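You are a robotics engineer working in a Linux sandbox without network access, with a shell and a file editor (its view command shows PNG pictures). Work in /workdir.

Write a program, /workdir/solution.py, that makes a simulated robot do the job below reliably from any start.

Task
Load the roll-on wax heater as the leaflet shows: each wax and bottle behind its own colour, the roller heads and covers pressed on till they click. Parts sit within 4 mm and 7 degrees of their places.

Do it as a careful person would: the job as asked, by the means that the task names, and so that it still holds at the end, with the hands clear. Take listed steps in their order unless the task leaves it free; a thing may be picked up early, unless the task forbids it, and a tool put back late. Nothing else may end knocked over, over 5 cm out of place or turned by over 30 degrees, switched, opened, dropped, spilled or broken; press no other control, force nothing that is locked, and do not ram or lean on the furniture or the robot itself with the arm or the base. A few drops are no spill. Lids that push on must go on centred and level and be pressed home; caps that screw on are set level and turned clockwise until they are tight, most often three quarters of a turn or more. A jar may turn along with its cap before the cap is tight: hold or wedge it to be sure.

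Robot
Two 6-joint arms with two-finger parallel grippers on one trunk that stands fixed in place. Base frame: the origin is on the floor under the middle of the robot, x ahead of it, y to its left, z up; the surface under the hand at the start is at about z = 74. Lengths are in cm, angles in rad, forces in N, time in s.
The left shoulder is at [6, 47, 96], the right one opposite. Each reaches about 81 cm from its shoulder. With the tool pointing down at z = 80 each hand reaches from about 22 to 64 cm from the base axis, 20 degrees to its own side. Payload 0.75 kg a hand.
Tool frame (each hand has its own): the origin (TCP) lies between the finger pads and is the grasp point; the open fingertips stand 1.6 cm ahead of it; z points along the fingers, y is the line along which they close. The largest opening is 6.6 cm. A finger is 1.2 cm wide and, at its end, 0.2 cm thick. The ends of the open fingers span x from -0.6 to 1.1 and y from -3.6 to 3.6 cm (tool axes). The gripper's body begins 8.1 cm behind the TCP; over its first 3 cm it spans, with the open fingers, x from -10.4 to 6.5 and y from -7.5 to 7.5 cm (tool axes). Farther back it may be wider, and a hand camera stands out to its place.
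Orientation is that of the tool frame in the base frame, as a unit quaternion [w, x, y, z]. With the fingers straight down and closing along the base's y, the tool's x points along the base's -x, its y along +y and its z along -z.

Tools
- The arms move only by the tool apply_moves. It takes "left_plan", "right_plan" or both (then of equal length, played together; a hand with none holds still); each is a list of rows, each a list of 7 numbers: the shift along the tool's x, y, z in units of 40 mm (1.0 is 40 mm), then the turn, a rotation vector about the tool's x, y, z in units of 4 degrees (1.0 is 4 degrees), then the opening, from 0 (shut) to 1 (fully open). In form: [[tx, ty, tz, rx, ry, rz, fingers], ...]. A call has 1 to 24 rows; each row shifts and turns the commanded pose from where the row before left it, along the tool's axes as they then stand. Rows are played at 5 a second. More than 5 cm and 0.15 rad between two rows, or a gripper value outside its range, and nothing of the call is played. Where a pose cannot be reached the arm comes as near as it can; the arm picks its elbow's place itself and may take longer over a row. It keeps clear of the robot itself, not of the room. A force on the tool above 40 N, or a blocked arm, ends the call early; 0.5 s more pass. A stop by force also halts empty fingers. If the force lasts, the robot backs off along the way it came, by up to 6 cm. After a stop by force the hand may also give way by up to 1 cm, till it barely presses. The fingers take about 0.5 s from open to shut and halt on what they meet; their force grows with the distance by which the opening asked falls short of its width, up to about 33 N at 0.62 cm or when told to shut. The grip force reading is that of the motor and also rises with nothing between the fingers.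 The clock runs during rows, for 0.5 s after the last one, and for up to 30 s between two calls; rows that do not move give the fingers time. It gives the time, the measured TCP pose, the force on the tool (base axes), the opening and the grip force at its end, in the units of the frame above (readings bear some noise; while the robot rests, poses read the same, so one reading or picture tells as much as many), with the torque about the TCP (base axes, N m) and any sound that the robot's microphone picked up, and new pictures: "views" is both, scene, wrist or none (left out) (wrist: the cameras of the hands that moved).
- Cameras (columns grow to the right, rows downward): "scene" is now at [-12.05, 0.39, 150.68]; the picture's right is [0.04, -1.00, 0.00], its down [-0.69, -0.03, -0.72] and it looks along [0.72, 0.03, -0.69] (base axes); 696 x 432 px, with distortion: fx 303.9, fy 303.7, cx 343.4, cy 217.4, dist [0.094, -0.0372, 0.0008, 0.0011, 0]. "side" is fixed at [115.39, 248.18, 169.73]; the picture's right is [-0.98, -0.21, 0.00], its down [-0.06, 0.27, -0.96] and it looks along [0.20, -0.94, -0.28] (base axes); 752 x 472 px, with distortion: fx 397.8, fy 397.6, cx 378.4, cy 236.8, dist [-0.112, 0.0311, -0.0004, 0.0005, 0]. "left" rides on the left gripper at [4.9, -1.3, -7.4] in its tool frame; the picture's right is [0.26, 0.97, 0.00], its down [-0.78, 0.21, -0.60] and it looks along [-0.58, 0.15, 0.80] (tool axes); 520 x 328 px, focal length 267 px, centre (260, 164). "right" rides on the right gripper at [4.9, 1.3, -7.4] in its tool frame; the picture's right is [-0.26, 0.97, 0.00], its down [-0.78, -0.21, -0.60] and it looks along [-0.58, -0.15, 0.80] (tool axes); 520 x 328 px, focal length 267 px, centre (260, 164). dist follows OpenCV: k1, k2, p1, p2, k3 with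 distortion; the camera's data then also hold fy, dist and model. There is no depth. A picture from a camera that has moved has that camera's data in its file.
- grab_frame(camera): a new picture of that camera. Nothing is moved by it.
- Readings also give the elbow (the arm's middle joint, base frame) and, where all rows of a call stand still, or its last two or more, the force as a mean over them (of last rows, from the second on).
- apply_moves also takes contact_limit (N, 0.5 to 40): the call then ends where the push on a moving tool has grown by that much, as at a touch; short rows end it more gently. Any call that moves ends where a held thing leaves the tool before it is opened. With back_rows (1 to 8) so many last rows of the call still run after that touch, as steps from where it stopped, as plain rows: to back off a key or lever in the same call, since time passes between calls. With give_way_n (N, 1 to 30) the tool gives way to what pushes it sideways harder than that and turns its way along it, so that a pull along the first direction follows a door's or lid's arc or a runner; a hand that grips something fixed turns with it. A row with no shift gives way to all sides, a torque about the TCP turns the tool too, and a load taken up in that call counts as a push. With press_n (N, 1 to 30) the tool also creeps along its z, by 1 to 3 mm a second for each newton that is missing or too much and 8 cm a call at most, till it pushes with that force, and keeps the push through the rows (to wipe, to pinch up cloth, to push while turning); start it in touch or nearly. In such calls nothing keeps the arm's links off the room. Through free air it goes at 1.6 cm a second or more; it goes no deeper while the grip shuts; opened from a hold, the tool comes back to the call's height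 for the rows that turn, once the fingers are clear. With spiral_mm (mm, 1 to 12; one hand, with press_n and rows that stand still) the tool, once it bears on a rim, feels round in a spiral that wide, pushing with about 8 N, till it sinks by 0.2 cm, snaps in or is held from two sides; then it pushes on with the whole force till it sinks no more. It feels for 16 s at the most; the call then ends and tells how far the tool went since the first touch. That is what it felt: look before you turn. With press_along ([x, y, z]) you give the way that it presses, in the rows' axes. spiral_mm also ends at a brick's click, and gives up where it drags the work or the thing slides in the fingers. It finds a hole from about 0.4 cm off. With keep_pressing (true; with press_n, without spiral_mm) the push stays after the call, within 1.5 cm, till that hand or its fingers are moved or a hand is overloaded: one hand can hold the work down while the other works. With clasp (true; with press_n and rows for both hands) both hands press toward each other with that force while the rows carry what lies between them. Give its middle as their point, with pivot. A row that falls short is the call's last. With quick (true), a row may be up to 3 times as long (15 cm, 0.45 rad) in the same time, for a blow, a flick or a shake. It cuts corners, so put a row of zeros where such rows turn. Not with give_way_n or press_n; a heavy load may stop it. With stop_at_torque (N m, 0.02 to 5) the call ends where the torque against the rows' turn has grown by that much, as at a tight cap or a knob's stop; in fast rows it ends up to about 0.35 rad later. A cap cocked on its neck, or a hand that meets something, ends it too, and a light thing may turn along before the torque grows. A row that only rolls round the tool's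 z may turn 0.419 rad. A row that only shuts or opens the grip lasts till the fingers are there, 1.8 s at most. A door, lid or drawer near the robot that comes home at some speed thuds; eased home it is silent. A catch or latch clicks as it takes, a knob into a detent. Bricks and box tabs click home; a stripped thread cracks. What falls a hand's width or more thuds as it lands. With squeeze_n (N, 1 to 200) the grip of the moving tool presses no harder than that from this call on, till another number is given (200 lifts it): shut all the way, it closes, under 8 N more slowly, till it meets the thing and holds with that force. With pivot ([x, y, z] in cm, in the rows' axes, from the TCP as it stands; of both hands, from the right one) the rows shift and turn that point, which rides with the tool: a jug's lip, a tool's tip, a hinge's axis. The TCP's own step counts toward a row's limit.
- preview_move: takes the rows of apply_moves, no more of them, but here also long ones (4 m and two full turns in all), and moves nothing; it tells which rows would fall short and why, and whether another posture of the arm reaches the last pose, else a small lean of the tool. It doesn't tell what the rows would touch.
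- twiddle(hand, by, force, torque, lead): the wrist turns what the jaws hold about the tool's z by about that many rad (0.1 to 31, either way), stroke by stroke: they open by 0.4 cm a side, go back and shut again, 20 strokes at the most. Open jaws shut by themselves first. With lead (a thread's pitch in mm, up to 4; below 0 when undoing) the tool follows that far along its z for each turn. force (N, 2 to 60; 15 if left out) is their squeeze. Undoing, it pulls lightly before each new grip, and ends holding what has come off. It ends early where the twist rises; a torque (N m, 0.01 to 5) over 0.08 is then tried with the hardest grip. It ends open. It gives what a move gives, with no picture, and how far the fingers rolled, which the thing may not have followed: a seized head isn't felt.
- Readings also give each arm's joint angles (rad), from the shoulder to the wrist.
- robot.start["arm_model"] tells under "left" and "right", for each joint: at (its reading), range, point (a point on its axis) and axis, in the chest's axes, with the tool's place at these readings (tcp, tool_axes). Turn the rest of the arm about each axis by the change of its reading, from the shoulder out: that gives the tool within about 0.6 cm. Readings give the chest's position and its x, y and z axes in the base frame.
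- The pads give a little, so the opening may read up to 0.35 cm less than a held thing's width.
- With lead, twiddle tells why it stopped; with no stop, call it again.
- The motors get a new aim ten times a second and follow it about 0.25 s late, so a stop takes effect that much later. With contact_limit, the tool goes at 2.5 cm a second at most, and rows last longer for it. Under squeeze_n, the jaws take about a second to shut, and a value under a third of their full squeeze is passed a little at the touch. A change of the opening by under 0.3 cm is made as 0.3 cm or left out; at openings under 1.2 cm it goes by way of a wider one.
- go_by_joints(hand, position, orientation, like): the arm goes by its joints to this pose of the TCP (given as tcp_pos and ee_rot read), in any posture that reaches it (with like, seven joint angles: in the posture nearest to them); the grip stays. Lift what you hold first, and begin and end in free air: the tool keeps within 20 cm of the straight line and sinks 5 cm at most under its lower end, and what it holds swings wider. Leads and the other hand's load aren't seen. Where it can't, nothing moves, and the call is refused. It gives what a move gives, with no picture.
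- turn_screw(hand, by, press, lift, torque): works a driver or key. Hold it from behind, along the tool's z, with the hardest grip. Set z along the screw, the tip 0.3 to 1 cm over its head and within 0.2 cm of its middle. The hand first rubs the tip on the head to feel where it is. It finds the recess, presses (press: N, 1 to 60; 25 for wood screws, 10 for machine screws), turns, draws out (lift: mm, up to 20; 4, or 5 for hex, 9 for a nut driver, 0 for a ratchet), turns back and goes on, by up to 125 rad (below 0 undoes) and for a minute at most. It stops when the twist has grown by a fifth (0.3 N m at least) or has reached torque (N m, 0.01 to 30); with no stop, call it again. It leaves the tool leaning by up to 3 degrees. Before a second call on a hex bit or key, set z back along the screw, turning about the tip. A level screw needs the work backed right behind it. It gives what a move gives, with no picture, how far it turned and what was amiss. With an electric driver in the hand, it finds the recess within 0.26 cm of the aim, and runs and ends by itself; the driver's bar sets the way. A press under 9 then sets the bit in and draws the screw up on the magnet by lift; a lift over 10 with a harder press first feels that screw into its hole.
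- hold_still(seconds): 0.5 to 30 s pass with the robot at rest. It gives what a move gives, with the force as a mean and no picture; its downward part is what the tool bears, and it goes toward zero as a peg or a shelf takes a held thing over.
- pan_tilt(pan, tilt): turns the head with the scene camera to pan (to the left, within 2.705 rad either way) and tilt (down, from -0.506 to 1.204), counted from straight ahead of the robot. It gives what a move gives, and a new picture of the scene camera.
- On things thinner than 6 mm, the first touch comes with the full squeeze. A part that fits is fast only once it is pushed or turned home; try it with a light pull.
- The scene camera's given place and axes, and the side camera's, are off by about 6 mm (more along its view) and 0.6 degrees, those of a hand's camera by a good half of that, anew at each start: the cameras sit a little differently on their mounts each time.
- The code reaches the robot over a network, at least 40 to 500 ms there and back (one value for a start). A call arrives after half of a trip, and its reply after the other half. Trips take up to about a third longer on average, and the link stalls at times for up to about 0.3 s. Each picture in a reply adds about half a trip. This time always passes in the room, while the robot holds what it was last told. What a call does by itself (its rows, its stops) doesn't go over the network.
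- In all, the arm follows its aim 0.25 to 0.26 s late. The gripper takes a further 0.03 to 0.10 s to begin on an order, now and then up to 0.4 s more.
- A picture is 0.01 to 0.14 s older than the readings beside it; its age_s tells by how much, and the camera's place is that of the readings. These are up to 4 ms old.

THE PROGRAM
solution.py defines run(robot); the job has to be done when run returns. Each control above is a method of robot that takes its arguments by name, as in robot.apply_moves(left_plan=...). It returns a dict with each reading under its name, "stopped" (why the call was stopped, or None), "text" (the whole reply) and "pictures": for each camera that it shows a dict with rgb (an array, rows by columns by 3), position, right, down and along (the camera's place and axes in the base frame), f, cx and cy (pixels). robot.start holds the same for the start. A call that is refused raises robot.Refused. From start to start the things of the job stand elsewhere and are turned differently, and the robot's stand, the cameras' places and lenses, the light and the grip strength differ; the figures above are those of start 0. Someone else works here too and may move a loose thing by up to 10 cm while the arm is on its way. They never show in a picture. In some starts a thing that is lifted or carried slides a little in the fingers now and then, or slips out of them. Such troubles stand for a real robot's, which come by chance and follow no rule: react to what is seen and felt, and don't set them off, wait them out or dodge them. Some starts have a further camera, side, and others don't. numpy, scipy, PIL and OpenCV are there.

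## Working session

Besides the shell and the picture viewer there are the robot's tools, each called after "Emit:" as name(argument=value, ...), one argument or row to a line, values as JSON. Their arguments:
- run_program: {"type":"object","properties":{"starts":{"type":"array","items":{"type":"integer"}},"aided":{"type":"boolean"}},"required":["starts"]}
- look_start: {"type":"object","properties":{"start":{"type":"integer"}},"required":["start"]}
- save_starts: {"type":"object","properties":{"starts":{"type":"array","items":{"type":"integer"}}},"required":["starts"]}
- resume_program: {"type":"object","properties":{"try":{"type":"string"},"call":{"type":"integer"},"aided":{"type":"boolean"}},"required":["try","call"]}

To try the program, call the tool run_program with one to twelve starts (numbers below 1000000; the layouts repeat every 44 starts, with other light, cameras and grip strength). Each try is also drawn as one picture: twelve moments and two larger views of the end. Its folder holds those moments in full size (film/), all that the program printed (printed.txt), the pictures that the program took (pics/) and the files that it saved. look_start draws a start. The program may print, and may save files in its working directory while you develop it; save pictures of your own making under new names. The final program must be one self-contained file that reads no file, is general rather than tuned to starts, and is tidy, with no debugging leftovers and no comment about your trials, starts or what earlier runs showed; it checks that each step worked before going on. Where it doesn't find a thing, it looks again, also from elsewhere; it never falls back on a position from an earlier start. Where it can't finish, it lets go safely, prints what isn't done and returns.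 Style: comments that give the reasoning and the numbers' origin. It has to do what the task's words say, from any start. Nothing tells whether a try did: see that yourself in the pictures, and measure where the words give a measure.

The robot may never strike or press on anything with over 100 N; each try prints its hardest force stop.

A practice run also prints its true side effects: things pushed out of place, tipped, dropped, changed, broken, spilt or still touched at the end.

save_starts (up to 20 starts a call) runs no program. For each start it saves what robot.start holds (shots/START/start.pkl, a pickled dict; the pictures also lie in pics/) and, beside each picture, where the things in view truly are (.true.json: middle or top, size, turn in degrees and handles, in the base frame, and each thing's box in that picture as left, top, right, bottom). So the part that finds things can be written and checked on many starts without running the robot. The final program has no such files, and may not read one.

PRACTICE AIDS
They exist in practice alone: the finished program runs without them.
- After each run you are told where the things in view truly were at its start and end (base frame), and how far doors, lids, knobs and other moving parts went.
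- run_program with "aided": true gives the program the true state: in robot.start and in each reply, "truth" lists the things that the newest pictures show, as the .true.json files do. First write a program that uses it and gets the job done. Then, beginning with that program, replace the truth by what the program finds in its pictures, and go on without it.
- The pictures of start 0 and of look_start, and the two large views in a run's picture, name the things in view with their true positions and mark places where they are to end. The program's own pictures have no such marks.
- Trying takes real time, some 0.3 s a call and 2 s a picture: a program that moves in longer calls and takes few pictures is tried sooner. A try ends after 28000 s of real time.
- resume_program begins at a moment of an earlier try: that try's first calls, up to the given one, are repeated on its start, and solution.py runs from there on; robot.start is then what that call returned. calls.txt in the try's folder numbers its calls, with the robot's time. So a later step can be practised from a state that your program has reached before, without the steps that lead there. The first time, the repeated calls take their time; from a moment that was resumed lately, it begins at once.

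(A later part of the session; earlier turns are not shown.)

```bash
cd /workdir && cat src/c_view.py src/c_seek.py
```

```text
# ------------------------------------------------------------------ vision
# Middle and half width of the hues (degrees) of the first five COLOURS, measured on the parts.
HUES = ((205, 22), (42, 17), (335, 22), (105, 30), (270, 24))


class View:
    """One picture. `frame` is the tool (or head camera) it was taken from; a fit corrects it."""

    def __init__(self, picture, frame, spread, mask=None):
        self.rgb = picture["rgb"]
        self.image = self.rgb.astype(np.float32)
        self.height, self.width = self.rgb.shape[:2]
        self.focal = np.array([picture["f"], picture.get("fy", picture["f"])])
        # The given centre counts from the picture's corner, an array's index from a pixel's middle.
        self.centre = np.array([picture["cx"], picture["cy"]]) - 0.5
        self.dist = np.array(picture.get("dist", np.zeros(5)), float)
        axes = Rotation.from_matrix(np.array([picture[k] for k in ("right", "down", "along")]).T)
        self.read = frame
        self.mount = frame.inverse() * Pose(picture["position"], axes.as_matrix())
        self.frame = self.prior = frame
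        self.spread, self.reductions = spread, {}
        self.free = np.ones((self.height, self.width), bool) if mask is None else mask

    @property
    def camera(self):
        return self.frame * self.mount

    @property
    def inner(self):
        """The free pixels without the picture's border, which stands for all that lies outside."""
        return np.pad(self.free[1:-1, 1:-1], 1)

    def reduced(self, distance):
        """This view with pixels of about 1.5 mm at that distance, if its own are much finer."""
        k = int(np.clip(round(0.15 * self.focal[0] / distance), 1, 3))
        if k not in self.reductions:
            small = copy.copy(self)
            small.__dict__.pop("edge_maps", None), small.__dict__.pop("colour_maps", None)
            small.height, small.width = self.height // k, self.width // k
            small.image = cv2.resize(self.image[:small.height * k, :small.width * k],
                                     (small.width, small.height), interpolation=cv2.INTER_AREA)
            small.free = self.free[k // 2::k, k // 2::k][:small.height, :small.width]
            small.focal, small.centre = self.focal / k, (self.centre + 0.5) / k - 0.5
            self.reductions[k] = small
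        self.reductions[k].frame = self.frame
        return self.reductions[k]

    def project(self, points):
        """Pixels and depths of points in the base frame."""
        local = self.camera.inverse().carry(points)
        xy = local[..., :2] / np.maximum(local[..., 2:], 0.1)
        if self.dist.any():
            k1, k2, p1, p2, k3 = self.dist[:5]
            x, y = xy[..., 0], xy[..., 1]
            r2 = np.minimum(x * x + y * y, 2.5)
            scale = 1 + r2 * (k1 + r2 * (k2 + r2 * k3))
            xy = np.stack([x * scale + 2 * p1 * x * y + p2 * (r2 + 2 * x * x),
                           y * scale + p1 * (r2 + 2 * y * y) + 2 * p2 * x * y], -1)
        return xy * self.focal + self.centre, local[..., 2]

    def slopes(self, points):
        """How the pixels change with the points: one 2 x 3 matrix each."""
        pixels, _ = self.project(points)
        return np.stack([self.project(points + 0.01 * e)[0] - pixels for e in np.eye(3)], -1) / 0.01

    def ground(self, pixels, z):
        """Where the rays of these pixels meet the level z."""
        flat = (np.asarray(pixels, float).reshape(-1, 1, 2) - self.centre) / self.focal
        xy = cv2.undistortPoints(flat, np.eye(3), self.dist).reshape(-1, 2)
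        camera = self.camera
        rays = np.c_[xy, np.ones(len(xy))] @ camera.R.T
        return camera.p + rays * ((z - camera.p[2]) / rays[:, 2:])

    def sees(self, pixels, depth, margin=3):
        """Which projected points are inside the picture and clear of the hand's own fingers."""
        x, y = np.round(pixels[..., 0]).astype(int), np.round(pixels[..., 1]).astype(int)
        inside = (depth > 2) & (x >= margin) & (y >= margin) \
            & (x < self.width - margin) & (y < self.height - margin)
        return inside & self.free[np.clip(y, 0, self.height - 1), np.clip(x, 0, self.width - 1)]

    def patch(self, points):
        """The pixels within the outline of these points."""
        mask = np.zeros((self.height, self.width), np.uint8)
        pixels = np.clip(self.project(points)[0], -5000, 5000).round().astype(np.int32)
        return cv2.fillConvexPoly(mask, cv2.convexHull(pixels), 1)

    @cached_property
    def edge_maps(self):
        """For each of 16 directions, how much like an edge across it each pixel's surroundings are."""
        smooth = cv2.GaussianBlur(self.image, (0, 0), 0.9)
        gx, gy = (cv2.Sobel(smooth, cv2.CV_32F, dx, 1 - dx) / 8 for dx in (1, 0))
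        xx, yy, xy = (cv2.GaussianBlur(m.mean(2), (0, 0), 0.7) for m in (gx * gx, gy * gy, gx * gy))
        strength = np.hypot(xx - yy, 2 * xy)
        angle = 0.5 * np.arctan2(2 * xy, xx - yy)
        # Strong and faint edges count alike from 3 grey levels a pixel on; only ridges count.
        ridge = strength / np.maximum(cv2.dilate(strength, np.ones((3, 3), np.uint8)), 1e-3)
        edge = strength / (strength + 3.0 ** 2) * ridge ** 2
        maps = []
        for k in range(16):
            match = edge * np.cos(angle - k * np.pi / 16) ** 24
            match = cv2.GaussianBlur(cv2.dilate(match, np.ones((3, 3), np.uint8)), (0, 0), 1.2)
            # Print and clutter have edges everywhere, which is no evidence of this one.
            maps.append(match - 0.7 * cv2.blur(match, (25, 25)))
        return np.array(maps) * self.inner

    @cached_property
    def colour_maps(self):
        """For each of COLOURS, how much like it each pixel is (0 to 1)."""
        smooth = cv2.GaussianBlur(self.image, (0, 0), 0.7)
        # The table and the fingers are grey and fill most of a picture: they give the colour cast.
        plain = smooth[::4, ::4].reshape(-1, 3) + 1
        plain = plain[(np.ptp(plain, axis=1) < 0.3 * plain.max(1)) & (plain.max(1) > 40) & (plain.max(1) < 235)]
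        if len(plain):
            smooth = smooth / np.median(plain / plain.mean(1, keepdims=True), 0).astype(np.float32)
        hue, saturation, value = cv2.split(cv2.cvtColor(smooth, cv2.COLOR_RGB2HSV))
        vivid = np.clip((saturation - 0.12) / 0.12, 0, 1) * np.clip((saturation * value - 10) / 10, 0, 1)
        maps = [vivid * np.clip((width - np.abs(wrap(hue - middle))) / 8 + 0.5, 0, 1) for middle, width in HUES]
        # Pale is brighter than the table, or than the ground around it where that is a dark tray.
        around = cv2.medianBlur(np.clip(value, 0, 255).astype(np.uint8), 41)
        level = np.clip(around, 50, max(np.median(value), 50))
        pale = (1 - vivid) * np.clip((value / level - 1.05) / 0.35, 0, 1)
        maps += [pale, 1 - pale]
        # The clear covers only tint what is behind them: green falls 2 to 15 % short of red and blue.
        red, green, blue = cv2.split(smooth)
        tint = ((red + blue) / 2 - green) / (value + 10)
        lilac = np.clip(np.minimum(tint - 0.01, 0.2 - tint) / 0.025, 0, 1) * (blue > green)
        # Where they mirror a lamp they are white instead.
        maps.append(np.maximum(lilac, 0.7 * pale))
        return np.array(maps, np.float32) * self.inner

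    def sample(self, pixels, image=None):
        """Interpolated values at an array of pixels."""
        image = self.image if image is None else image
        flat = pixels.reshape(len(pixels), -1, 2).astype(np.float32)
        values = cv2.remap(image, flat[..., 0], flat[..., 1], cv2.INTER_CUBIC,
                           borderMode=cv2.BORDER_REPLICATE)
        return values.reshape(pixels.shape[:-1] + image.shape[2:])


class Body:
    """A shape with its present best pose, and how far that may be off (None: taken as it is)."""

    def __init__(self, shape, pose, spread=None):
        self.shape, self.pose, self.prior, self.spread = shape, pose, pose, spread

    @property
    def middle(self):
        return self.pose.carry((0, 0, self.shape.size[2] / 2))

    @property
    def corners(self):
        return self.pose.carry(self.shape.size * list(itertools.product((-0.5, 0.5), (-0.5, 0.5), (0, 1))))


def gap(movers, obstacles, enough=5.0):
    """The least distance between two sets of bodies, or `enough` if it is more."""
    for a, b in itertools.product(movers, obstacles):
        reach = (np.linalg.norm(a.shape.size) + np.linalg.norm(b.shape.size)) / 2
        if np.linalg.norm(a.middle - b.middle) < reach + enough:
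            enough = min(enough, *(x.shape.distance((x.pose.inverse() * y.pose).carry(y.shape.hull))
                                   for x, y in ((a, b), (b, a))))
    return enough


def in_sight(eye, points, owner, bodies):
    """Which points of `owner` no body hides. Clear plastic hides only its own far edges."""
    keep = np.ones(len(points), bool)
    for body in bodies:
        back = body.pose.inverse()
        # A hand hides nothing from its own camera beyond what that picture's mask covers.
        if (body is owner or not body.shape.clear) and not (body.shape.hand and np.linalg.norm(back.carry(eye)) < 11):
            keep[keep] = ~body.shape.hides(back.carry(eye), back.carry(points[keep]))
    return keep


class Trace:
    """The edges of one body that one view can see, and the picture's steps across them."""
    STEP = 0.5

    def __init__(self, view, body, bodies):
        self.view, self.body = view, body
        eye = view.camera.p
        rows = body.shape.edges(body.pose.inverse().carry(eye))
        points = body.pose.carry(rows[:, :3])
        keep = view.sees(*view.project(points))
        self.index = np.flatnonzero(keep)
        rows, points = rows[keep], points[keep]
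        keep = in_sight(eye, points, body, bodies)
        rows, points, self.index = rows[keep], points[keep], self.index[keep]
        slopes = view.slopes(points)
        along = np.einsum("nij,nj->ni", slopes, rows[:, 3:6] @ body.pose.R.T)
        side = np.einsum("nij,nj->ni", slopes, rows[:, 6:9] @ body.pose.R.T)
        self.local = rows[:, :3]
        self.pixels = view.project(points)[0]
        self.length = np.linalg.norm(along, axis=1) * body.shape.spacing
        self.along = unit(along)
        self.normal = self.along[:, ::-1] * (1, -1)
        self.contrast = rows[:, 9] * np.sign((side * self.normal).sum(1))
        # A sample that is foreshortened to a few pixels tells less than a long one.
        self.weight = rows[:, 10] * np.clip(self.length / 6, 0, 1)

    def __len__(self):
        return len(self.local)

    def search(self, reach):
        """Finds the steps of colour within `reach` pixels of each sample, to a part of a pixel."""
        offsets = np.arange(-reach - 1.5, reach + 1.51, self.STEP)
        taps = np.linspace(-0.5, 0.5, 5)[:, None] * np.clip(self.length, 3, 12)[:, None, None]
        grid = self.pixels[:, None, None] + taps[:, :, None] * self.along[:, None, None] \
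            + offsets[:, None] * self.normal[:, None, None]
        profile = self.view.sample(grid).mean(1)
        change = (profile[:, 3:] + profile[:, 2:-1] - profile[:, 1:-2] - profile[:, :-3]) / 2
        bright = change.mean(2)
        strength = np.sqrt((change ** 2).mean(2))
        left, mid, right = strength[:, :-2], strength[:, 1:-1], strength[:, 2:]
        peak = (mid > left) & (mid >= right) & (bright[:, 1:-1] * self.contrast[:, None] >= 0)
        between = 0.5 * (left - right) / np.minimum(left - 2 * mid + right, -1e-6)
        self.found = (offsets[2:-3] + self.STEP / 2) + self.STEP * np.clip(between, -0.5, 0.5)
        # Grain gives steps of some 3 grey levels; beside a strong step, a weak one is its halo.
        nearby = cv2.dilate(mid, np.ones((1, 11), np.uint8))
        self.belief = peak * mid ** 2 / (mid ** 2 + 7.0 ** 2) * (mid / np.maximum(nearby, 1e-3)) ** 2

    def misfit(self, blur):
        """For each sample: how far the likeliest step lies from the model's edge, and its worth."""
        points = self.body.pose.carry(self.local)
        at = ((self.view.project(points)[0] - self.pixels) * self.normal).sum(1)
        miss = self.found - at[:, None]
        odds = self.belief * np.exp(-0.5 * (miss / blur) ** 2)
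        total = odds.sum(1)
        return points, (odds * miss).sum(1) / np.maximum(total, 1e-9), total / (total + 0.15)


def fit(views, bodies, screens=(), blurs=(3, 2, 1.3, 0.8)):
    """Moves the views and the free bodies till the model's edges lie on the pictures' steps.

    Gauss-Newton on all twists at once, each held to its prior by its spread. `blurs` is how many
    pixels a step may lie off in each round; `screens` only hide.
    Leaves on each body `support`, the share of its visible edges found, and `doubt`, the standard
    deviations of its twist; returns the amount of edge found."""
    free = [b for b in bodies if b.spread is not None]
    slot = {id(x): slice(6 * k, 6 * k + 6) for k, x in enumerate(list(views) + free)}
    stiffness = np.concatenate([1 / x.spread ** 2 for x in list(views) + free])
    traces = []

    def add(view, body, points, slopes, miss, weight):
        J = np.zeros((len(miss), len(stiffness)))
        J[:, slot[id(view)]] = -np.c_[np.cross(points - view.frame.p, slopes), slopes]
        if body.spread is not None:
            J[:, slot[id(body)]] = np.c_[np.cross(points - body.pose.p, slopes), slopes]
        return J.T @ (J * weight[:, None]), J.T @ (weight * miss)

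    for blur in blurs:
        traces = [t for t in (Trace(v, b, [*bodies, *screens]) for v in views for b in bodies) if len(t)]
        for t in traces:
            t.search(2.5 * blur + 1)
        for _ in range(4):
            A = np.diag(stiffness)
            b = -stiffness * np.concatenate([v.frame.twist_from(v.prior) for v in views]
                                            + [x.pose.twist_from(x.prior) for x in free])
            terms = []
            for t in traces:
                points, miss, worth = t.misfit(blur)
                slopes = np.einsum("ni,nij->nj", t.normal, t.view.slopes(points))
                # Neighbouring samples err together, so each counts as if it were 1.5 blurs off.
                terms.append(add(t.view, t.body, points, slopes, miss, worth * t.weight / (1.5 * blur) ** 2))
            for dA, db in terms:
                A, b = A + dA, b + db
            step = np.linalg.solve(A, b)
            for v in views:
                v.frame = v.frame.moved(step[slot[id(v)]])
            for x in free:
                x.pose = x.pose.moved(step[slot[id(x)]])
    doubt = np.sqrt(np.diag(np.linalg.inv(A)))
    for x in list(views) + free:
        x.doubt = doubt[slot[id(x)]]
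    amount = 0.0
    for body in bodies:
        mine = [t for t in traces if t.body is body]
        found = sum((t.misfit(0.7)[2] * t.weight).sum() for t in mine)
        body.shown = sum(t.weight.sum() for t in mine)
        body.support = found / max(body.shown, 1e-9)
        amount += found
    return amount


def look_up(view, maps, rows, shifts):
    """The weighted mean of the maps at points (rows: point, map's number, weight), for each shift."""
    rows = rows[::1 + len(rows) // 200]
    pixels = view.project((rows[:, :3] + shifts[:, None]).astype(np.float32))[0]
    x = np.clip(pixels[..., 0] + 0.5, 0, view.width - 1).astype(int)
    y = np.clip(pixels[..., 1] + 0.5, 0, view.height - 1).astype(int)
    return maps[rows[:, 3].astype(int), y, x] @ rows[:, 4] / max(rows[:, 4].sum(), 3)


def scan(view, movers, bodies, shifts, least=0.0):
    """How well the picture shows the movers at each of these shifts: (edges, colours), 0 to 1.

    A sample that a shift takes out of sight counts as not found. Edges are looked up only where
    the colours reach the share `least` of their best, which saves most of the work."""
    eye = view.camera.p
    edges, colours = [], []
    for body in movers:
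        t = Trace(view, body, bodies)
        direction = np.round(np.arctan2(t.normal[:, 1], t.normal[:, 0]) * 16 / np.pi).astype(int) % 16
        edges.append(np.c_[body.pose.carry(t.local), direction, t.weight])
        points = body.pose.carry(body.shape.spots[:, :3])
        keep = view.sees(*view.project(points)) & in_sight(eye, points, body, bodies)
        colours.append(np.c_[points, body.shape.spots[:, 3], np.ones(len(points))][keep])
    colours = look_up(view, view.colour_maps, np.vstack(colours), shifts)
    likely, scores = colours >= least * colours.max(), np.zeros(len(shifts))
    scores[likely] = look_up(view, view.edge_maps, np.vstack(edges), shifts[likely])
    return scores, colours


def grid(u, v, reach, step):
    """Shifts along the directions u and v, on a disc."""
    ticks = np.arange(-int(reach / step), int(reach / step) + 1) * step
    a, b = (m.ravel() for m in np.meshgrid(ticks, ticks))
    keep = np.hypot(a, b) <= reach
    return a[keep, None] * u + b[keep, None] * v


def lock(view, bodies, screens=(), reach=2.0, rolls=(0, -2.5, 2.5, -5, 5), tries=2):
    """Corrects a view whose place is some cm and degrees off, against bodies taken as they are.

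    `screens` only hide. Gives the share of the bodies' visible edges that the picture shows."""
    camera = view.camera
    fixed = [Body(b.shape, b.pose) for b in bodies]
    distance = min(np.linalg.norm(b.middle - camera.p) for b in bodies)
    guesses = []
    for roll in rolls:
        view.frame = Pose(camera.p, turn(camera.R[:, 2], roll) @ camera.R) * view.mount.inverse()
        small = view.reduced(distance)
        shifts = grid(camera.R[:, 0], camera.R[:, 1], reach, 1.5 * distance / small.focal[0])
        edges, colours = scan(small, fixed, fixed + list(screens), shifts)
        best = np.argmax(edges + 0.5 * colours)
        guesses.append((edges[best] + 0.5 * colours[best], view.frame.shifted(-shifts[best])))
    results = []
    for _, view.frame in sorted(guesses, key=lambda g: -g[0])[:tries]:
        found = fit([view], fixed, screens, (3.5, 2.5, 1.6, 1.0))
        results.append((found, found / max(sum(b.shown for b in fixed), 5), view.frame))
    _, support, view.frame = max(results, key=lambda r: r[0])
    return support


def seeds(view, shape, centre, reach):
    """Places on the table that cover all where the picture has the shape's colours."""
    shifts = grid(EX, EY, reach, 0.7)
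    # Beyond the work area lie the leaflet and the floor, whose colours are those of the parts.
    shifts = shifts[np.all((centre + shifts >= AREA[0]) & (centre + shifts <= AREA[1]), axis=1)]
    scores = np.zeros(len(shifts))
    for yaw in range(0, 180, 45) if len(shifts) else ():
        rows = np.c_[standing(*centre, yaw).carry(shape.spots[:, :3]), shape.spots[:, 3], np.ones(len(shape.spots))]
        scores = np.maximum(scores, look_up(view, view.colour_maps, rows, shifts))
    places = []
    while len(places) < 20 and scores.max(initial=0) > 0.35:
        best = shifts[np.argmax(scores)]
        places.append(centre + best)
        scores[np.linalg.norm(shifts - best, axis=1) < 3] = 0
    return places


def seek(view, shape, place, reach, yaws, screens=()):
    """The best standing pose of a shape within `reach` of a place, as a fitted body with a score."""
    distance = np.linalg.norm(place + (0, 0, shape.size[2] / 2) - view.camera.p)
    small = view.reduced(distance)
    shifts = grid(EX, EY, reach, 1.5 * distance / small.focal[0])
    guesses = []
    for yaw in yaws:
        body = Body(shape, standing(*place, yaw), sigmas(0.7, 8, 1.0, 0.1))
        edges, colours = scan(small, [body], [body, *screens], shifts, least=0.4)
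        best = np.argmax(edges + 0.6 * colours)
        body.pose = body.prior = body.pose.shifted(shifts[best])
        guesses.append((edges[best] + 0.6 * colours[best], body))
    body = max(guesses, key=lambda g: g[0])[1]
    still = copy.copy(view)
    still.prior, still.spread = view.frame, sigmas(0.01, 0.01, 0.01, 0.01)
    fit([still], [body], screens, (2.5, 1.6, 1.0) if small.width == view.width else (4, 2.5, 1.6, 1.0))
    rate(view, body, screens)
    return body


def rate(view, body, screens):
    """Leaves on a fitted body a score, and `real`: whether both its edges and colours are there."""
    small = view.reduced(np.linalg.norm(body.middle - view.camera.p))
    body.edges, body.colours = (s[0] for s in scan(small, [body], [body, *screens], np.zeros((1, 3))))
    # A corner of a thing matches by chance more easily than the whole of it.
    body.score = (body.edges + 0.5 * body.colours) * body.shown / (body.shown + 12)
    body.real = body.score > 0.45 and body.edges > 0.25 and body.colours > 0.3
    return body.real


def detect(view, shapes, centre, reach, known=()):
    """All things of these shapes that stand within reach of a place, best first.

    What mostly shares its pixels, or its ground, with a better or known thing is a part of that."""
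    kept, taken = [], np.zeros_like(view.free, np.uint8)
    for body in known:
        taken |= view.patch(body.corners)

    def best_at(shape, place):
        return seek(view, shape, place, 2.8, [0] if shape.round else range(0, 180, 15), [*known, *kept])

    found = [best_at(shape, place) for shape in shapes for place in seeds(view, shape, centre, reach)]
    for body in sorted(found, key=lambda b: -b.score):
        if body.score < 0.35 or any(clash(body, other) for other in [*kept, *known]):
            continue
        if (view.patch(body.corners) & taken).any():
            # The things found since may hide a part of this one.
            body = best_at(body.shape, body.pose.p)
        own = view.patch(body.corners) * view.free
        if body.real and (own & taken).sum() < 0.7 * own.sum() \
                and not any(clash(body, other) for other in [*kept, *known]):
            kept.append(body)
            taken |= own
    return kept


def clash(a, b):
    """Whether two standing bodies are nearer than real things can be, give or take a centimetre."""
    area = cv2.intersectConvexConvex(*(np.float32(x.corners[[0, 2, 6, 4], :2]) for x in (a, b)))[0]
    return area > min(x.shape.size[0] * x.shape.size[1] for x in (a, b)) / 4 \
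        or np.linalg.norm((a.pose.p - b.pose.p)[:2]) < (a.shape.size[1] + b.shape.size[1]) / 2 + 0.6
```

```bash
cd /workdir && cat src/d_arm.py src/e_eye.py src/f_table.py src/g_survey.py
```

```text
# -------------------------------------------------------------------- arms
DOWN = np.diag([-1.0, 1.0, -1.0])
WIDEST = 6.6


class Trouble(Exception):
    """A step did not go as it should."""


class Arm:
    """One arm. Poses given to it are true ones; it allows for the errors of its readings.

    Joints, in rad: waist, upper arm from the vertical, bend of the elbow, forearm roll, wrist
    pitch, tool roll. The last three meet in one point, so the joints follow in closed form."""
    # The ranges of robot.start["arm_model"] with a margin. Below 25 degrees of bend the elbow is
    # too near its full stretch, and below 20 degrees of pitch the two rolls fall in line.
    LOWEST = np.radians([-120, -60, 25, -165, 20, -168])
    HIGHEST = np.radians([120, 78, 150, 165, 122, 168])
    # Friction holds each joint this far short of its command (rad, going down and going up),
    # and the motors give way by this stiffness (N cm per rad). Both are read off the readings.
    LAG = np.array([[-2, -14, -7, -3, -3, -4], [2, 7, 6, 3, 4, 4]]) / 1000
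    STIFFNESS = np.array([60, 240, 220, 25, 110, 10]) * 100.0
    # The longest step of a row (cm, rad): within the limits of apply_moves, and gentle to a load.
    STRIDE, SWING = 3.0, 0.12

    def __init__(self, robot, name):
        self.robot, self.name = robot, name
        self.side = 1 if name == "left" else -1
        model = robot.start["arm_model"][name]
        points = np.array(model["point"] + [model["tcp"]]) + robot.start["chest position"]
        self.shoulder = points[1]
        self.upper, self.fore, self.hand = np.linalg.norm(np.diff(points[[1, 3, 5, 7]], axis=0), axis=1)
        self.note(robot.start)
        self.command = self.aim = self.read
        self.fingers, self.clicked = 1.0, False
        self.lag, self.trim, self.trimmed = np.zeros(6), np.zeros(6), 0
        self.error = (np.zeros(3), np.eye(3))
        self.errors = [(self.joints(self.read), self.error)]

    def note(self, reply):
        w, x, y, z = reply[self.name + "_ee_rot"]
        self.read = Pose(reply[self.name + "_tcp_pos"], Rotation.from_quat([x, y, z, w]).as_matrix())
        self.width = reply[self.name + "_opening"]
        self.force = np.array(reply[self.name + "_force"], float)

    def wrist(self, pose):
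        return pose.p - self.hand * pose.R[:, 2]

    def joints(self, pose):
        way = self.wrist(pose) - self.shoulder
        span = np.linalg.norm(way)
        waist, slope = np.arctan2(way[1], way[0]), np.arccos(way[2] / span)
        upper, fore = (slope + s * np.arccos(min((a * a + span * span - b * b) / (2 * a * span), 1))
                       for s, a, b in ((-1, self.upper, self.fore), (1, self.fore, self.upper)))
        wrist = Rotation.from_euler("ZY", [waist, fore]).inv() * Rotation.from_matrix(pose.R)
        return np.r_[waist, upper, fore - upper, wrist.as_euler("ZYZ")]

    def forward(self, q):
        """The tool's pose at these joints, and how its twist follows from their changes."""
        upper, fore = Rotation.from_euler("ZY", [[q[0], q[1]], [q[0], q[1] + q[2]]]).as_matrix()
        R = fore @ Rotation.from_euler("ZYZ", q[3:]).as_matrix()
        elbow = self.shoulder + self.upper * upper[:, 2]
        wrist = elbow + self.fore * fore[:, 2]
        tool = Pose(wrist + self.hand * R[:, 2], R)
        axes = np.array([EZ, upper[:, 1], upper[:, 1], fore[:, 2], fore @ (-np.sin(q[3]), np.cos(q[3]), 0), R[:, 2]])
        levers = tool.p - np.array([self.shoulder, self.shoulder, elbow, wrist, wrist, wrist])
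        return tool, np.c_[axes, np.cross(axes, levers)].T

    def reaches(self, pose, spare=0.0):
        """Whether the arm gets to this true pose with `spare` degrees left in each joint."""
        q, spare = self.joints(self.as_read(pose)), np.radians(spare)
        return bool(np.all((q > self.LOWEST + spare) & (q < self.HIGHEST - spare)))

    def recalled(self, pose):
        """The readings' error (shift, turn in tool axes) as seen in the likest posture; newer wins."""
        q = self.joints(pose)
        ages = np.arange(len(self.errors))[::-1]
        gaps = [np.linalg.norm(q - known) for known, _ in self.errors] + 0.15 * ages / (ages + 5.0)
        return self.errors[np.argmin(gaps)][1]

    def learn(self, view):
        """Keeps the error of the readings that a fitted picture of this hand shows."""
        self.error = (view.frame.p - view.read.p, view.read.R.T @ view.frame.R)
        self.errors.append((self.joints(view.read), self.error))

    def as_true(self, pose):
        return Pose(pose.p + self.error[0], pose.R @ self.error[1])

    def as_read(self, pose, error=None):
        shift, twist = error or self.error
        return Pose(pose.p - shift, pose.R @ twist.T)

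    @property
    def pose(self):
        return self.as_true(self.read)

    def between(self, a, b, stride):
        """Poses from a to b. The wrist goes straight, which keeps it within reach; the tool turns
        as it would by even steps of the joints, which keeps those within their ranges."""
        qa, qb, wa, wb = self.joints(a), self.joints(b), self.wrist(a), self.wrist(b)
        turning = np.linalg.norm(b.twist_from(a)[:3]) > 0.5 or np.abs(qb - qa).max() > 2.5
        for count in range(1, 200):
            poses = [a]
            for s in np.arange(1, count + 1) / count:
                R = self.forward(qa + s * (qb - qa))[0].R if turning else a.moved(s * b.twist_from(a)).R
                poses.append(Pose(wa + s * (wb - wa) + self.hand * R[:, 2], R))
            steps = np.array([n.twist_from(m) for m, n in zip(poses, poses[1:])])
            if np.all(np.linalg.norm(steps.reshape(-1, 2, 3), axis=2) <= (self.SWING, stride)):
                return poses[1:]

    def play(self, commands, still=0, **options):
        """Commands these poses row by row and rests for `still` rows. Gives the last reply."""
        rows = []
        for pose in list(commands) + [commands[-1] if commands else self.command] * still:
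            step = self.command.inverse() * pose
            rows.append([*map(float, np.r_[step.p, np.degrees(rotvec(step.R))] / 4), float(self.fingers)])
            self.command = pose
        views = options.pop("views", "none")
        for first in range(0, len(rows), 24):
            reply = self.robot.apply_moves(**{self.name + "_plan": rows[first:first + 24]}, **options,
                                           views=views if first + 24 >= len(rows) else "none")
            self.note(reply)
            self.clicked |= any(word in str(reply.get("heard")) for word in ("snap", "click"))
            if reply["stopped"] or "out of reach" in reply["text"]:
                # A call that ends early leaves the command where the tool is.
                self.command = self.aim = self.read
                raise Trouble(f"the {self.name} arm stopped: {reply['stopped'] or 'out of reach'}")
        return reply

    def lead(self, start, aim, push=(0, 0, 0)):
        """The command that brings the tool from `start` to `aim` against the joints' friction,
        and there pushes with the force `push` (N, base axes).

        A joint with less than one step of its encoder to go (1.5 mrad) keeps its present lead."""
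        q = self.joints(aim)
        way = q - self.joints(start)
        self.lag = np.select([way < -0.0015, way > 0.0015], self.LAG, self.lag)
        give = self.forward(q)[1][3:].T @ push / self.STIFFNESS
        return self.forward(q + self.lag + give)[0].moved(self.trim)

    def go(self, *poses, stride=STRIDE, push=(0, 0, 0), **options):
        """Moves through these true poses, to within a few millimetres."""
        aims = [self.as_read(pose) for pose in poses]
        if not all(self.reaches(pose, -4) for pose in poses):
            raise Trouble(f"a pose is beyond the {self.name} arm's reach")
        if np.linalg.norm(aims[-1].p - self.read.p) > 12:
            self.trim, self.trimmed = np.zeros(6), 0
        commands = [self.command]
        for aim in aims:
            start = ([self.aim] + self.between(self.aim, aim, stride))[-2]
            commands += self.between(commands[-1], self.lead(start, aim, push), stride)
            self.aim = aim
        return self.play(commands[1:], still=1, **options)

    def run_up(self, pose, heading):
        """Poses by which every joint comes to `pose` from the side that it leaves behind when the
        tool goes on along `heading`. So its friction and its play act alike each time."""
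        q = self.joints(pose)
        onward = np.sign(self.joints(pose.shifted(heading)) - q)
        back = self.forward(q - onward * (0.004, 0.016, 0.012, 0.005, 0.006, 0))[0]
        return back, back, pose

    def settle(self, pose, heading, times=1, **options):
        """Comes to a pose in free air so many times, and trims away the mean of the misses.

        Each call ends about 1 mm and 0.3 degrees off by chance, so a later miss counts for less."""
        for count in range(times):
            reply = self.go(*self.run_up(pose, heading), stride=1.0, **(options if count == times - 1 else {}))
            self.trim = self.trim + self.aim.twist_from(self.read) / (self.trimmed + 1.3)
            self.trimmed = min(self.trimmed + 1, 2)
        return reply

    def pulled_in(self, pose):
        """The pose, shifted level toward the shoulder as far as the arm's length asks."""
        for _ in range(40):
            if self.joints(self.as_read(pose))[2] > self.LOWEST[2] + 0.05:
                break
            pose = pose.shifted(0.5 * unit((self.shoulder - self.wrist(pose)) * (1, 1, 0)))
        return pose

    def grip(self, width, **options):
        """Sets the opening (cm) and waits for the fingers."""
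        self.fingers = np.clip(width / WIDEST, 0, 1)
        return self.play([], still=3, **options)


# ------------------------------------------------------------------- hands
class Hand(Arm):
    """An arm with its camera and with what it holds (`hold` is that part's pose in the tool)."""
    FOREARM = block_shape((7, 7, 33))

    def __init__(self, robot, name):
        super().__init__(robot, name)
        self.mount, self.held, self.hold = None, None, None

    def calibrate(self, picture):
        """Finds how the camera really sits on the hand, from the outline of the open fingers."""
        view = View(picture, self.read, sigmas(0.4, 0.4, 0.35, 0.35))
        view.frame = view.prior = view.mount
        view.mount = Pose()
        fingers = Body(finger_outline(), Pose())
        lock(view, [fingers], reach=1.2, rolls=[0])
        fit([view], [fingers], blurs=(2, 1.3, 0.8))
        if self.mount is None or fingers.support > self.mount_support:
            self.mount, self.mount_support = view.frame, fingers.support

    def view(self, reply=None):
        """The hand camera's picture in a reply, or a new one."""
        picture = (reply or self.robot.grab_frame(camera=self.name))["pictures"][self.name]
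        if self.mount is None:
            self.calibrate(picture)
        view = View(picture, self.read, sigmas(3, 3, 0.4, 0.4))
        view.mount, view.hand = self.mount, self
        view.frame = view.prior = self.pose
        covered = sum(view.patch(view.frame.carry([c for z in (1.7, -5) for c in finger_corners(self.width, side, z)]))
                      for side in (-1, 1))
        view.free = cv2.dilate(covered, np.ones((7, 7), np.uint8)) == 0
        return view

    def aimed(self, target, azimuth, elevation, distance, below=0):
        """The pose whose camera looks at the target toward this azimuth, from this far above.

        The target then lies `below` degrees from the picture's middle, away from the fingers."""
        ray = turn(EZ, azimuth) @ turn(EY, elevation) @ EX
        # The camera's axis is tipped 36 degrees from the tool's z. It sits to one side: a nearly
        # level ray passes midway between the fingers if it is turned by 9 degrees.
        aside = 9 * self.side * (elevation < 50)
        R = turn(EZ, azimuth - aside) @ turn(EY, elevation - below - 54) @ DOWN
        return Pose(target - distance * ray - R @ self.mount.p, R)

    def bodies(self, pose=None, width=None):
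        """The gripper, the forearm and what is held, as they stand now or would at this pose."""
        pose = pose or self.pose
        q = self.joints(pose)
        fore = Rotation.from_euler("ZY", [q[0], q[1] + q[2]]).as_matrix()
        bodies = [Body(gripper_shape(round(width or self.width, 1)), pose),
                  Body(self.FOREARM, Pose(self.wrist(pose) - self.fore * fore[:, 2], fore))]
        return bodies + ([Body(self.held.shape, pose * self.hold)] if self.held else [])


# ------------------------------------------------------------------ the table
class Kind:
    """A kind of part. Heights count from its foot.

    tips: how far down the fingertips come. They take it across its thickness, and stay above
    what receives it.
    rest: how high it sits on what receives it. entry: how far above that it first meets it."""

    def __init__(self, name, shape, tips, rest, entry, squeeze=200, clicks=False):
        self.name, self.shape, self.tips, self.rest, self.entry = name, shape, tips, rest, entry
        self.squeeze, self.clicks, self.thickness = squeeze, clicks, shape.size[1]
        self.yaws = range(0, 360, 30 if shape.round else 180)

    def grip(self, yaw, tilt, tip=0):
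        """The tool in the part's frame: tilted about the line of closing, tipped across it."""
        R = turn(EZ, yaw) @ turn(EX, tip) @ turn(EY, tilt) @ DOWN
        lowest = min((turn(EY, tilt) @ DOWN @ corner)[2] for corner in finger_corners(0, 1, 1.7))
        return Pose((0, 0, self.tips - lowest), R)


class Seat:
    """A place in or on a receiver: the dock, or the part in another seat."""

    def __init__(self, name, kind, below=None, at=(0, 0)):
        self.name, self.kind, self.below = name, kind, below
        self.offset, self.part, self.done = Pose((*at, kind.rest)), None, False


def leaflet():
    """All seats in the leaflet's order. Within a step, the parts nearer in their tray come first."""
    piece = Kind("hand piece", piece_shape(), 5.0, PLATE, RIM - PLATE)
    head = Kind("roller head", head_shape(), 0.3, 9.8, 0.8, clicks=True)
    cover = Kind("cover", cover_shape(), 3.0, 7.8, 0.7, clicks=True)
    pieces = {wax: Seat(f"{wax} hand piece", piece, at=SOCKETS[wax]) for wax in WAXES}
    cartridges = {wax: Seat(f"{wax} cartridge", Kind("cartridge", cartridge_shape(wax), 8.4, FLOOR, 8.5 - FLOOR),
                            pieces[wax]) for wax in ("aloe", "honey", "rose")}
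    heads = [Seat(f"{wax} roller head", head, cartridges[wax]) for wax in WAXES[::-1]]
    covers = [Seat(f"{wax} cover", cover, pieces[wax]) for wax in WAXES]
    bottles = [Seat(f"{colour} bottle", Kind("bottle", bottle_shape(colour), 4.2, PLATE, RIM - PLATE), at=at)
               for colour, at in RINGS.items()]
    return [*pieces.values(), *cartridges.values(), *heads, *covers, *bottles]


class Table:
    """What stands where, and the ways of the hands through it."""
    # The robot's own plinth, as measured in the pictures, and the height of the trays' rims.
    PLINTH = Body(block_shape((8, 130, 9.3)), Pose((13, 0, TABLE)))
    RIMS = TABLE + 1.2

    def __init__(self, robot):
        self.robot = robot
        self.hands = [Hand(robot, name) for name in ("left", "right")]
        for hand in self.hands:
            hand.calibrate(robot.start["pictures"][hand.name])
        self.seats, self.loose, self.dock = leaflet(), [], None

    def other(self, hand):
        return self.hands[hand is self.hands[0]]

    @property
    def loaded(self):
        """The dock and the parts on it."""
        return ([self.dock] if self.dock else []) + [seat.part for seat in self.seats if seat.part]

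    def things(self, *without):
        return [body for body in self.loaded + self.loose if body not in without]

    def place_of(self, seat):
        return (seat.below.part if seat.below else self.dock).pose * seat.offset

    def room(self, hand, pose, others=None):
        """How far a hand at this pose is from all things and from the other hand, or from `others`."""
        own = hand.bodies(pose)
        others = self.other(hand).bodies() if others is None else others
        lowest = min(body.pose.carry(body.shape.hull)[:, 2].min() for body in own)
        return gap(own, [*self.things(), self.PLINTH, *others], min(lowest - self.RIMS, 5))

    def raised(self, hand, pose, room, way=EZ, others=()):
        """The pose, moved along `way` till the hand has this much room."""
        for height in np.arange(0, 22, 0.5):
            higher = hand.pulled_in(pose.shifted(height * way))
            if self.room(hand, higher, others) >= room:
                break
        return higher

    def travel(self, hand, goal, **options):
        """Brings a hand to a pose in free air, by the lowest way that keeps 2.5 cm from everything."""
        hand.error = hand.recalled(goal)
        start = hand.as_true(hand.aim)
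        least = min(2.5, self.room(hand, start) - 0.2, self.room(hand, goal) - 0.2)
        routes = []
        for rise in (None, 0, 3, 6, 10, 15):
            route = [goal]
            if rise is not None:
                top = max(start.p[2], goal.p[2]) + rise
                route = [hand.pulled_in(pose.shifted((top - pose.p[2]) * EZ)) for pose in (start, goal)] + route
            if not all(hand.reaches(pose, -3) for pose in route):
                continue
            poses = [pose for a, b in zip([start] + route, route) for pose in hand.between(a, b, 2.5)]
            # Only the first and last 4 cm may be as tight as the ends are.
            routes.append((min(self.room(hand, pose) - (least if min(np.linalg.norm(pose.p - end.p) for end in
                                                                     (start, goal)) < 4 else 2.5)
                               for pose in poses), route))
            if routes[-1][0] >= 0:
                break
        spare, route = max(routes, key=lambda r: r[0], default=(-np.inf, None))
        if spare < -1.2:
            raise Trouble(f"the {hand.name} hand has no free way")
        return hand.go(*route, **options)

    def park(self, hand):
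        """Beside its own shoulder a hand is out of the other's way and of the head camera's view."""
        place = Pose((24, 52 * hand.side, 100), DOWN)
        if np.linalg.norm(hand.pose.p - place.p) > 3:
            self.travel(hand, place)


class Surveyor(Table):
    """Finds the dock and the loose parts."""
    STANDING = sigmas(0.2, 10, 2, 0.1)

    def find_dock(self):
        """The head camera shows the whole table, and the dock is large enough for it."""
        for hand in self.hands:
            self.park(hand)
        for pan, tilt in ((0, 0.9), (0.2, 1.05), (-0.2, 0.75)):
            picture = self.robot.pan_tilt(pan=pan, tilt=tilt)["pictures"]["scene"]
            view = View(picture, Pose(picture["position"]), sigmas(0.6, 0.6, 0.6, 0.6))
            shape = dock_shape()
            tries = [seek(view, shape, np.array([x, y, TABLE]), 15, range(0, 360, 6))
                     for x in (32, 52) for y in (-8, 12)]
            dock = max(tries, key=lambda body: body.edges + 0.3 * body.colours)
            if dock.support > 0.5 and dock.edges > 0.2:
                self.move_load(standing(*dock.pose.p[:2], TABLE, dock.pose.yaw), shape)
                return
        raise Trouble("the dock is not to be seen")

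    def move_load(self, pose, shape=None):
        """Takes note that the dock, with all that is on it, now stands at this pose."""
        self.dock = self.dock or Body(shape, pose)
        change = pose * self.dock.pose.inverse()
        for body in self.loaded:
            body.pose = body.prior = change * body.pose

    def missing(self):
        """For each shape, how many loose parts the open seats still ask for."""
        wanted = Counter(seat.kind.shape for seat in self.seats if not seat.part)
        return wanted - Counter(body.shape for body in self.loose)

    def survey(self, hands):
        """Finds the loose parts anew on the sides of these hands.

        From the head, parts in a row hide each other, so the hands look down on them: at places
        13 cm apart, which is the width of the view between the fingers. If that leaves parts
        missing, they look again from between these places, and at the table's near half."""
        others = [body for body in self.loose if all(body.finder is not hand for hand in hands)]
        earlier, found = self.loose, []
        for x, first, azimuth in ((55, 5, 0), (58, 11, 12), (40, 2, -12), (30, 22, 0)):
            for hand in hands:
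                # What was seen before stays an obstacle till the new pictures are in.
                self.loose = earlier + found
                for y in range(first, 56, 13):
                    target = np.array([x, y * hand.side + 2, TRAY + 4])
                    pose = hand.pulled_in(hand.aimed(target, azimuth * hand.side, 66, 32))
                    found += self.look_down(hand, self.raised(hand, pose, 3), others)
                self.park(hand)
            self.loose = list(others)
            for body in sorted(found, key=lambda b: -b.score):
                if self.missing()[body.shape] and not any(clash(body, other) for other in self.things()):
                    self.loose.append(body)
            if not self.missing() and min(body.score for body in self.loose) > 0.58:
                return
            hands, found, others = self.hands, found + others, []

    def look_down(self, hand, pose, known):
        """The loose parts in a picture from this pose, placed by what it shows of the hand's errors."""
        view = hand.view(self.travel(hand, pose, views="wrist"))
        anchors = []
        if Trace(view, self.dock, self.loaded).weight.sum() > 100:
            if lock(view, self.loaded, reach=4) > 0.55:
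                anchors = [Body(self.dock.shape, self.dock.pose, sigmas(0.1, 0.7, 0.8, 0.05))]
            else:
                view.frame = view.prior
        shapes = {seat.kind.shape: None for seat in self.seats if not seat.part}
        middle = view.ground(view.centre, TRAY)[0]
        for _ in range(2):
            before = view.frame
            found = detect(view, shapes, middle, 30, self.loaded + known)
            for body in found:
                body.spread, body.finder = self.STANDING, hand
            # That the parts stand upright on one level shows how the hand truly leans.
            fit([view], found + anchors, self.loaded[1:], (3, 2, 1.3, 1))
            if np.linalg.norm(view.frame.twist_from(before)[:3]) < np.radians(1.5):
                break
        if anchors or len(found) >= 3:
            hand.learn(view)
        return found

    def confirm(self, hand, reply, part):
        """Whether a loose part and its neighbours are still there; brings their poses up to date."""
        view = hand.view(reply)
        screens = self.things(part)
        lock(view, [part], screens, reach=2.5)
        seen = Body(part.shape, part.pose, self.STANDING)
        fit([view], [seen], screens, (2, 1.3, 1))
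        if not rate(view, seen, screens):
            return False
        pairs = [(part, seen)]
        for body in self.loose:
            if 0 < np.linalg.norm(body.pose.p - part.pose.p) < 16 and Trace(view, body, self.things()).weight.sum() > 25:
                again = seek(view, body.shape, body.pose.p, 1.8, body.pose.yaw + np.array([0, -6, 6]),
                             [seen, *self.things(part, body)])
                if again.real:
                    again.spread = self.STANDING
                    pairs.append((body, again))
        fit([view], [new for _, new in pairs], self.things(*(old for old, _ in pairs)), (1.6, 1, 0.8))
        for old, new in pairs:
            old.pose = old.prior = new.pose
        hand.learn(view)
        return True
```

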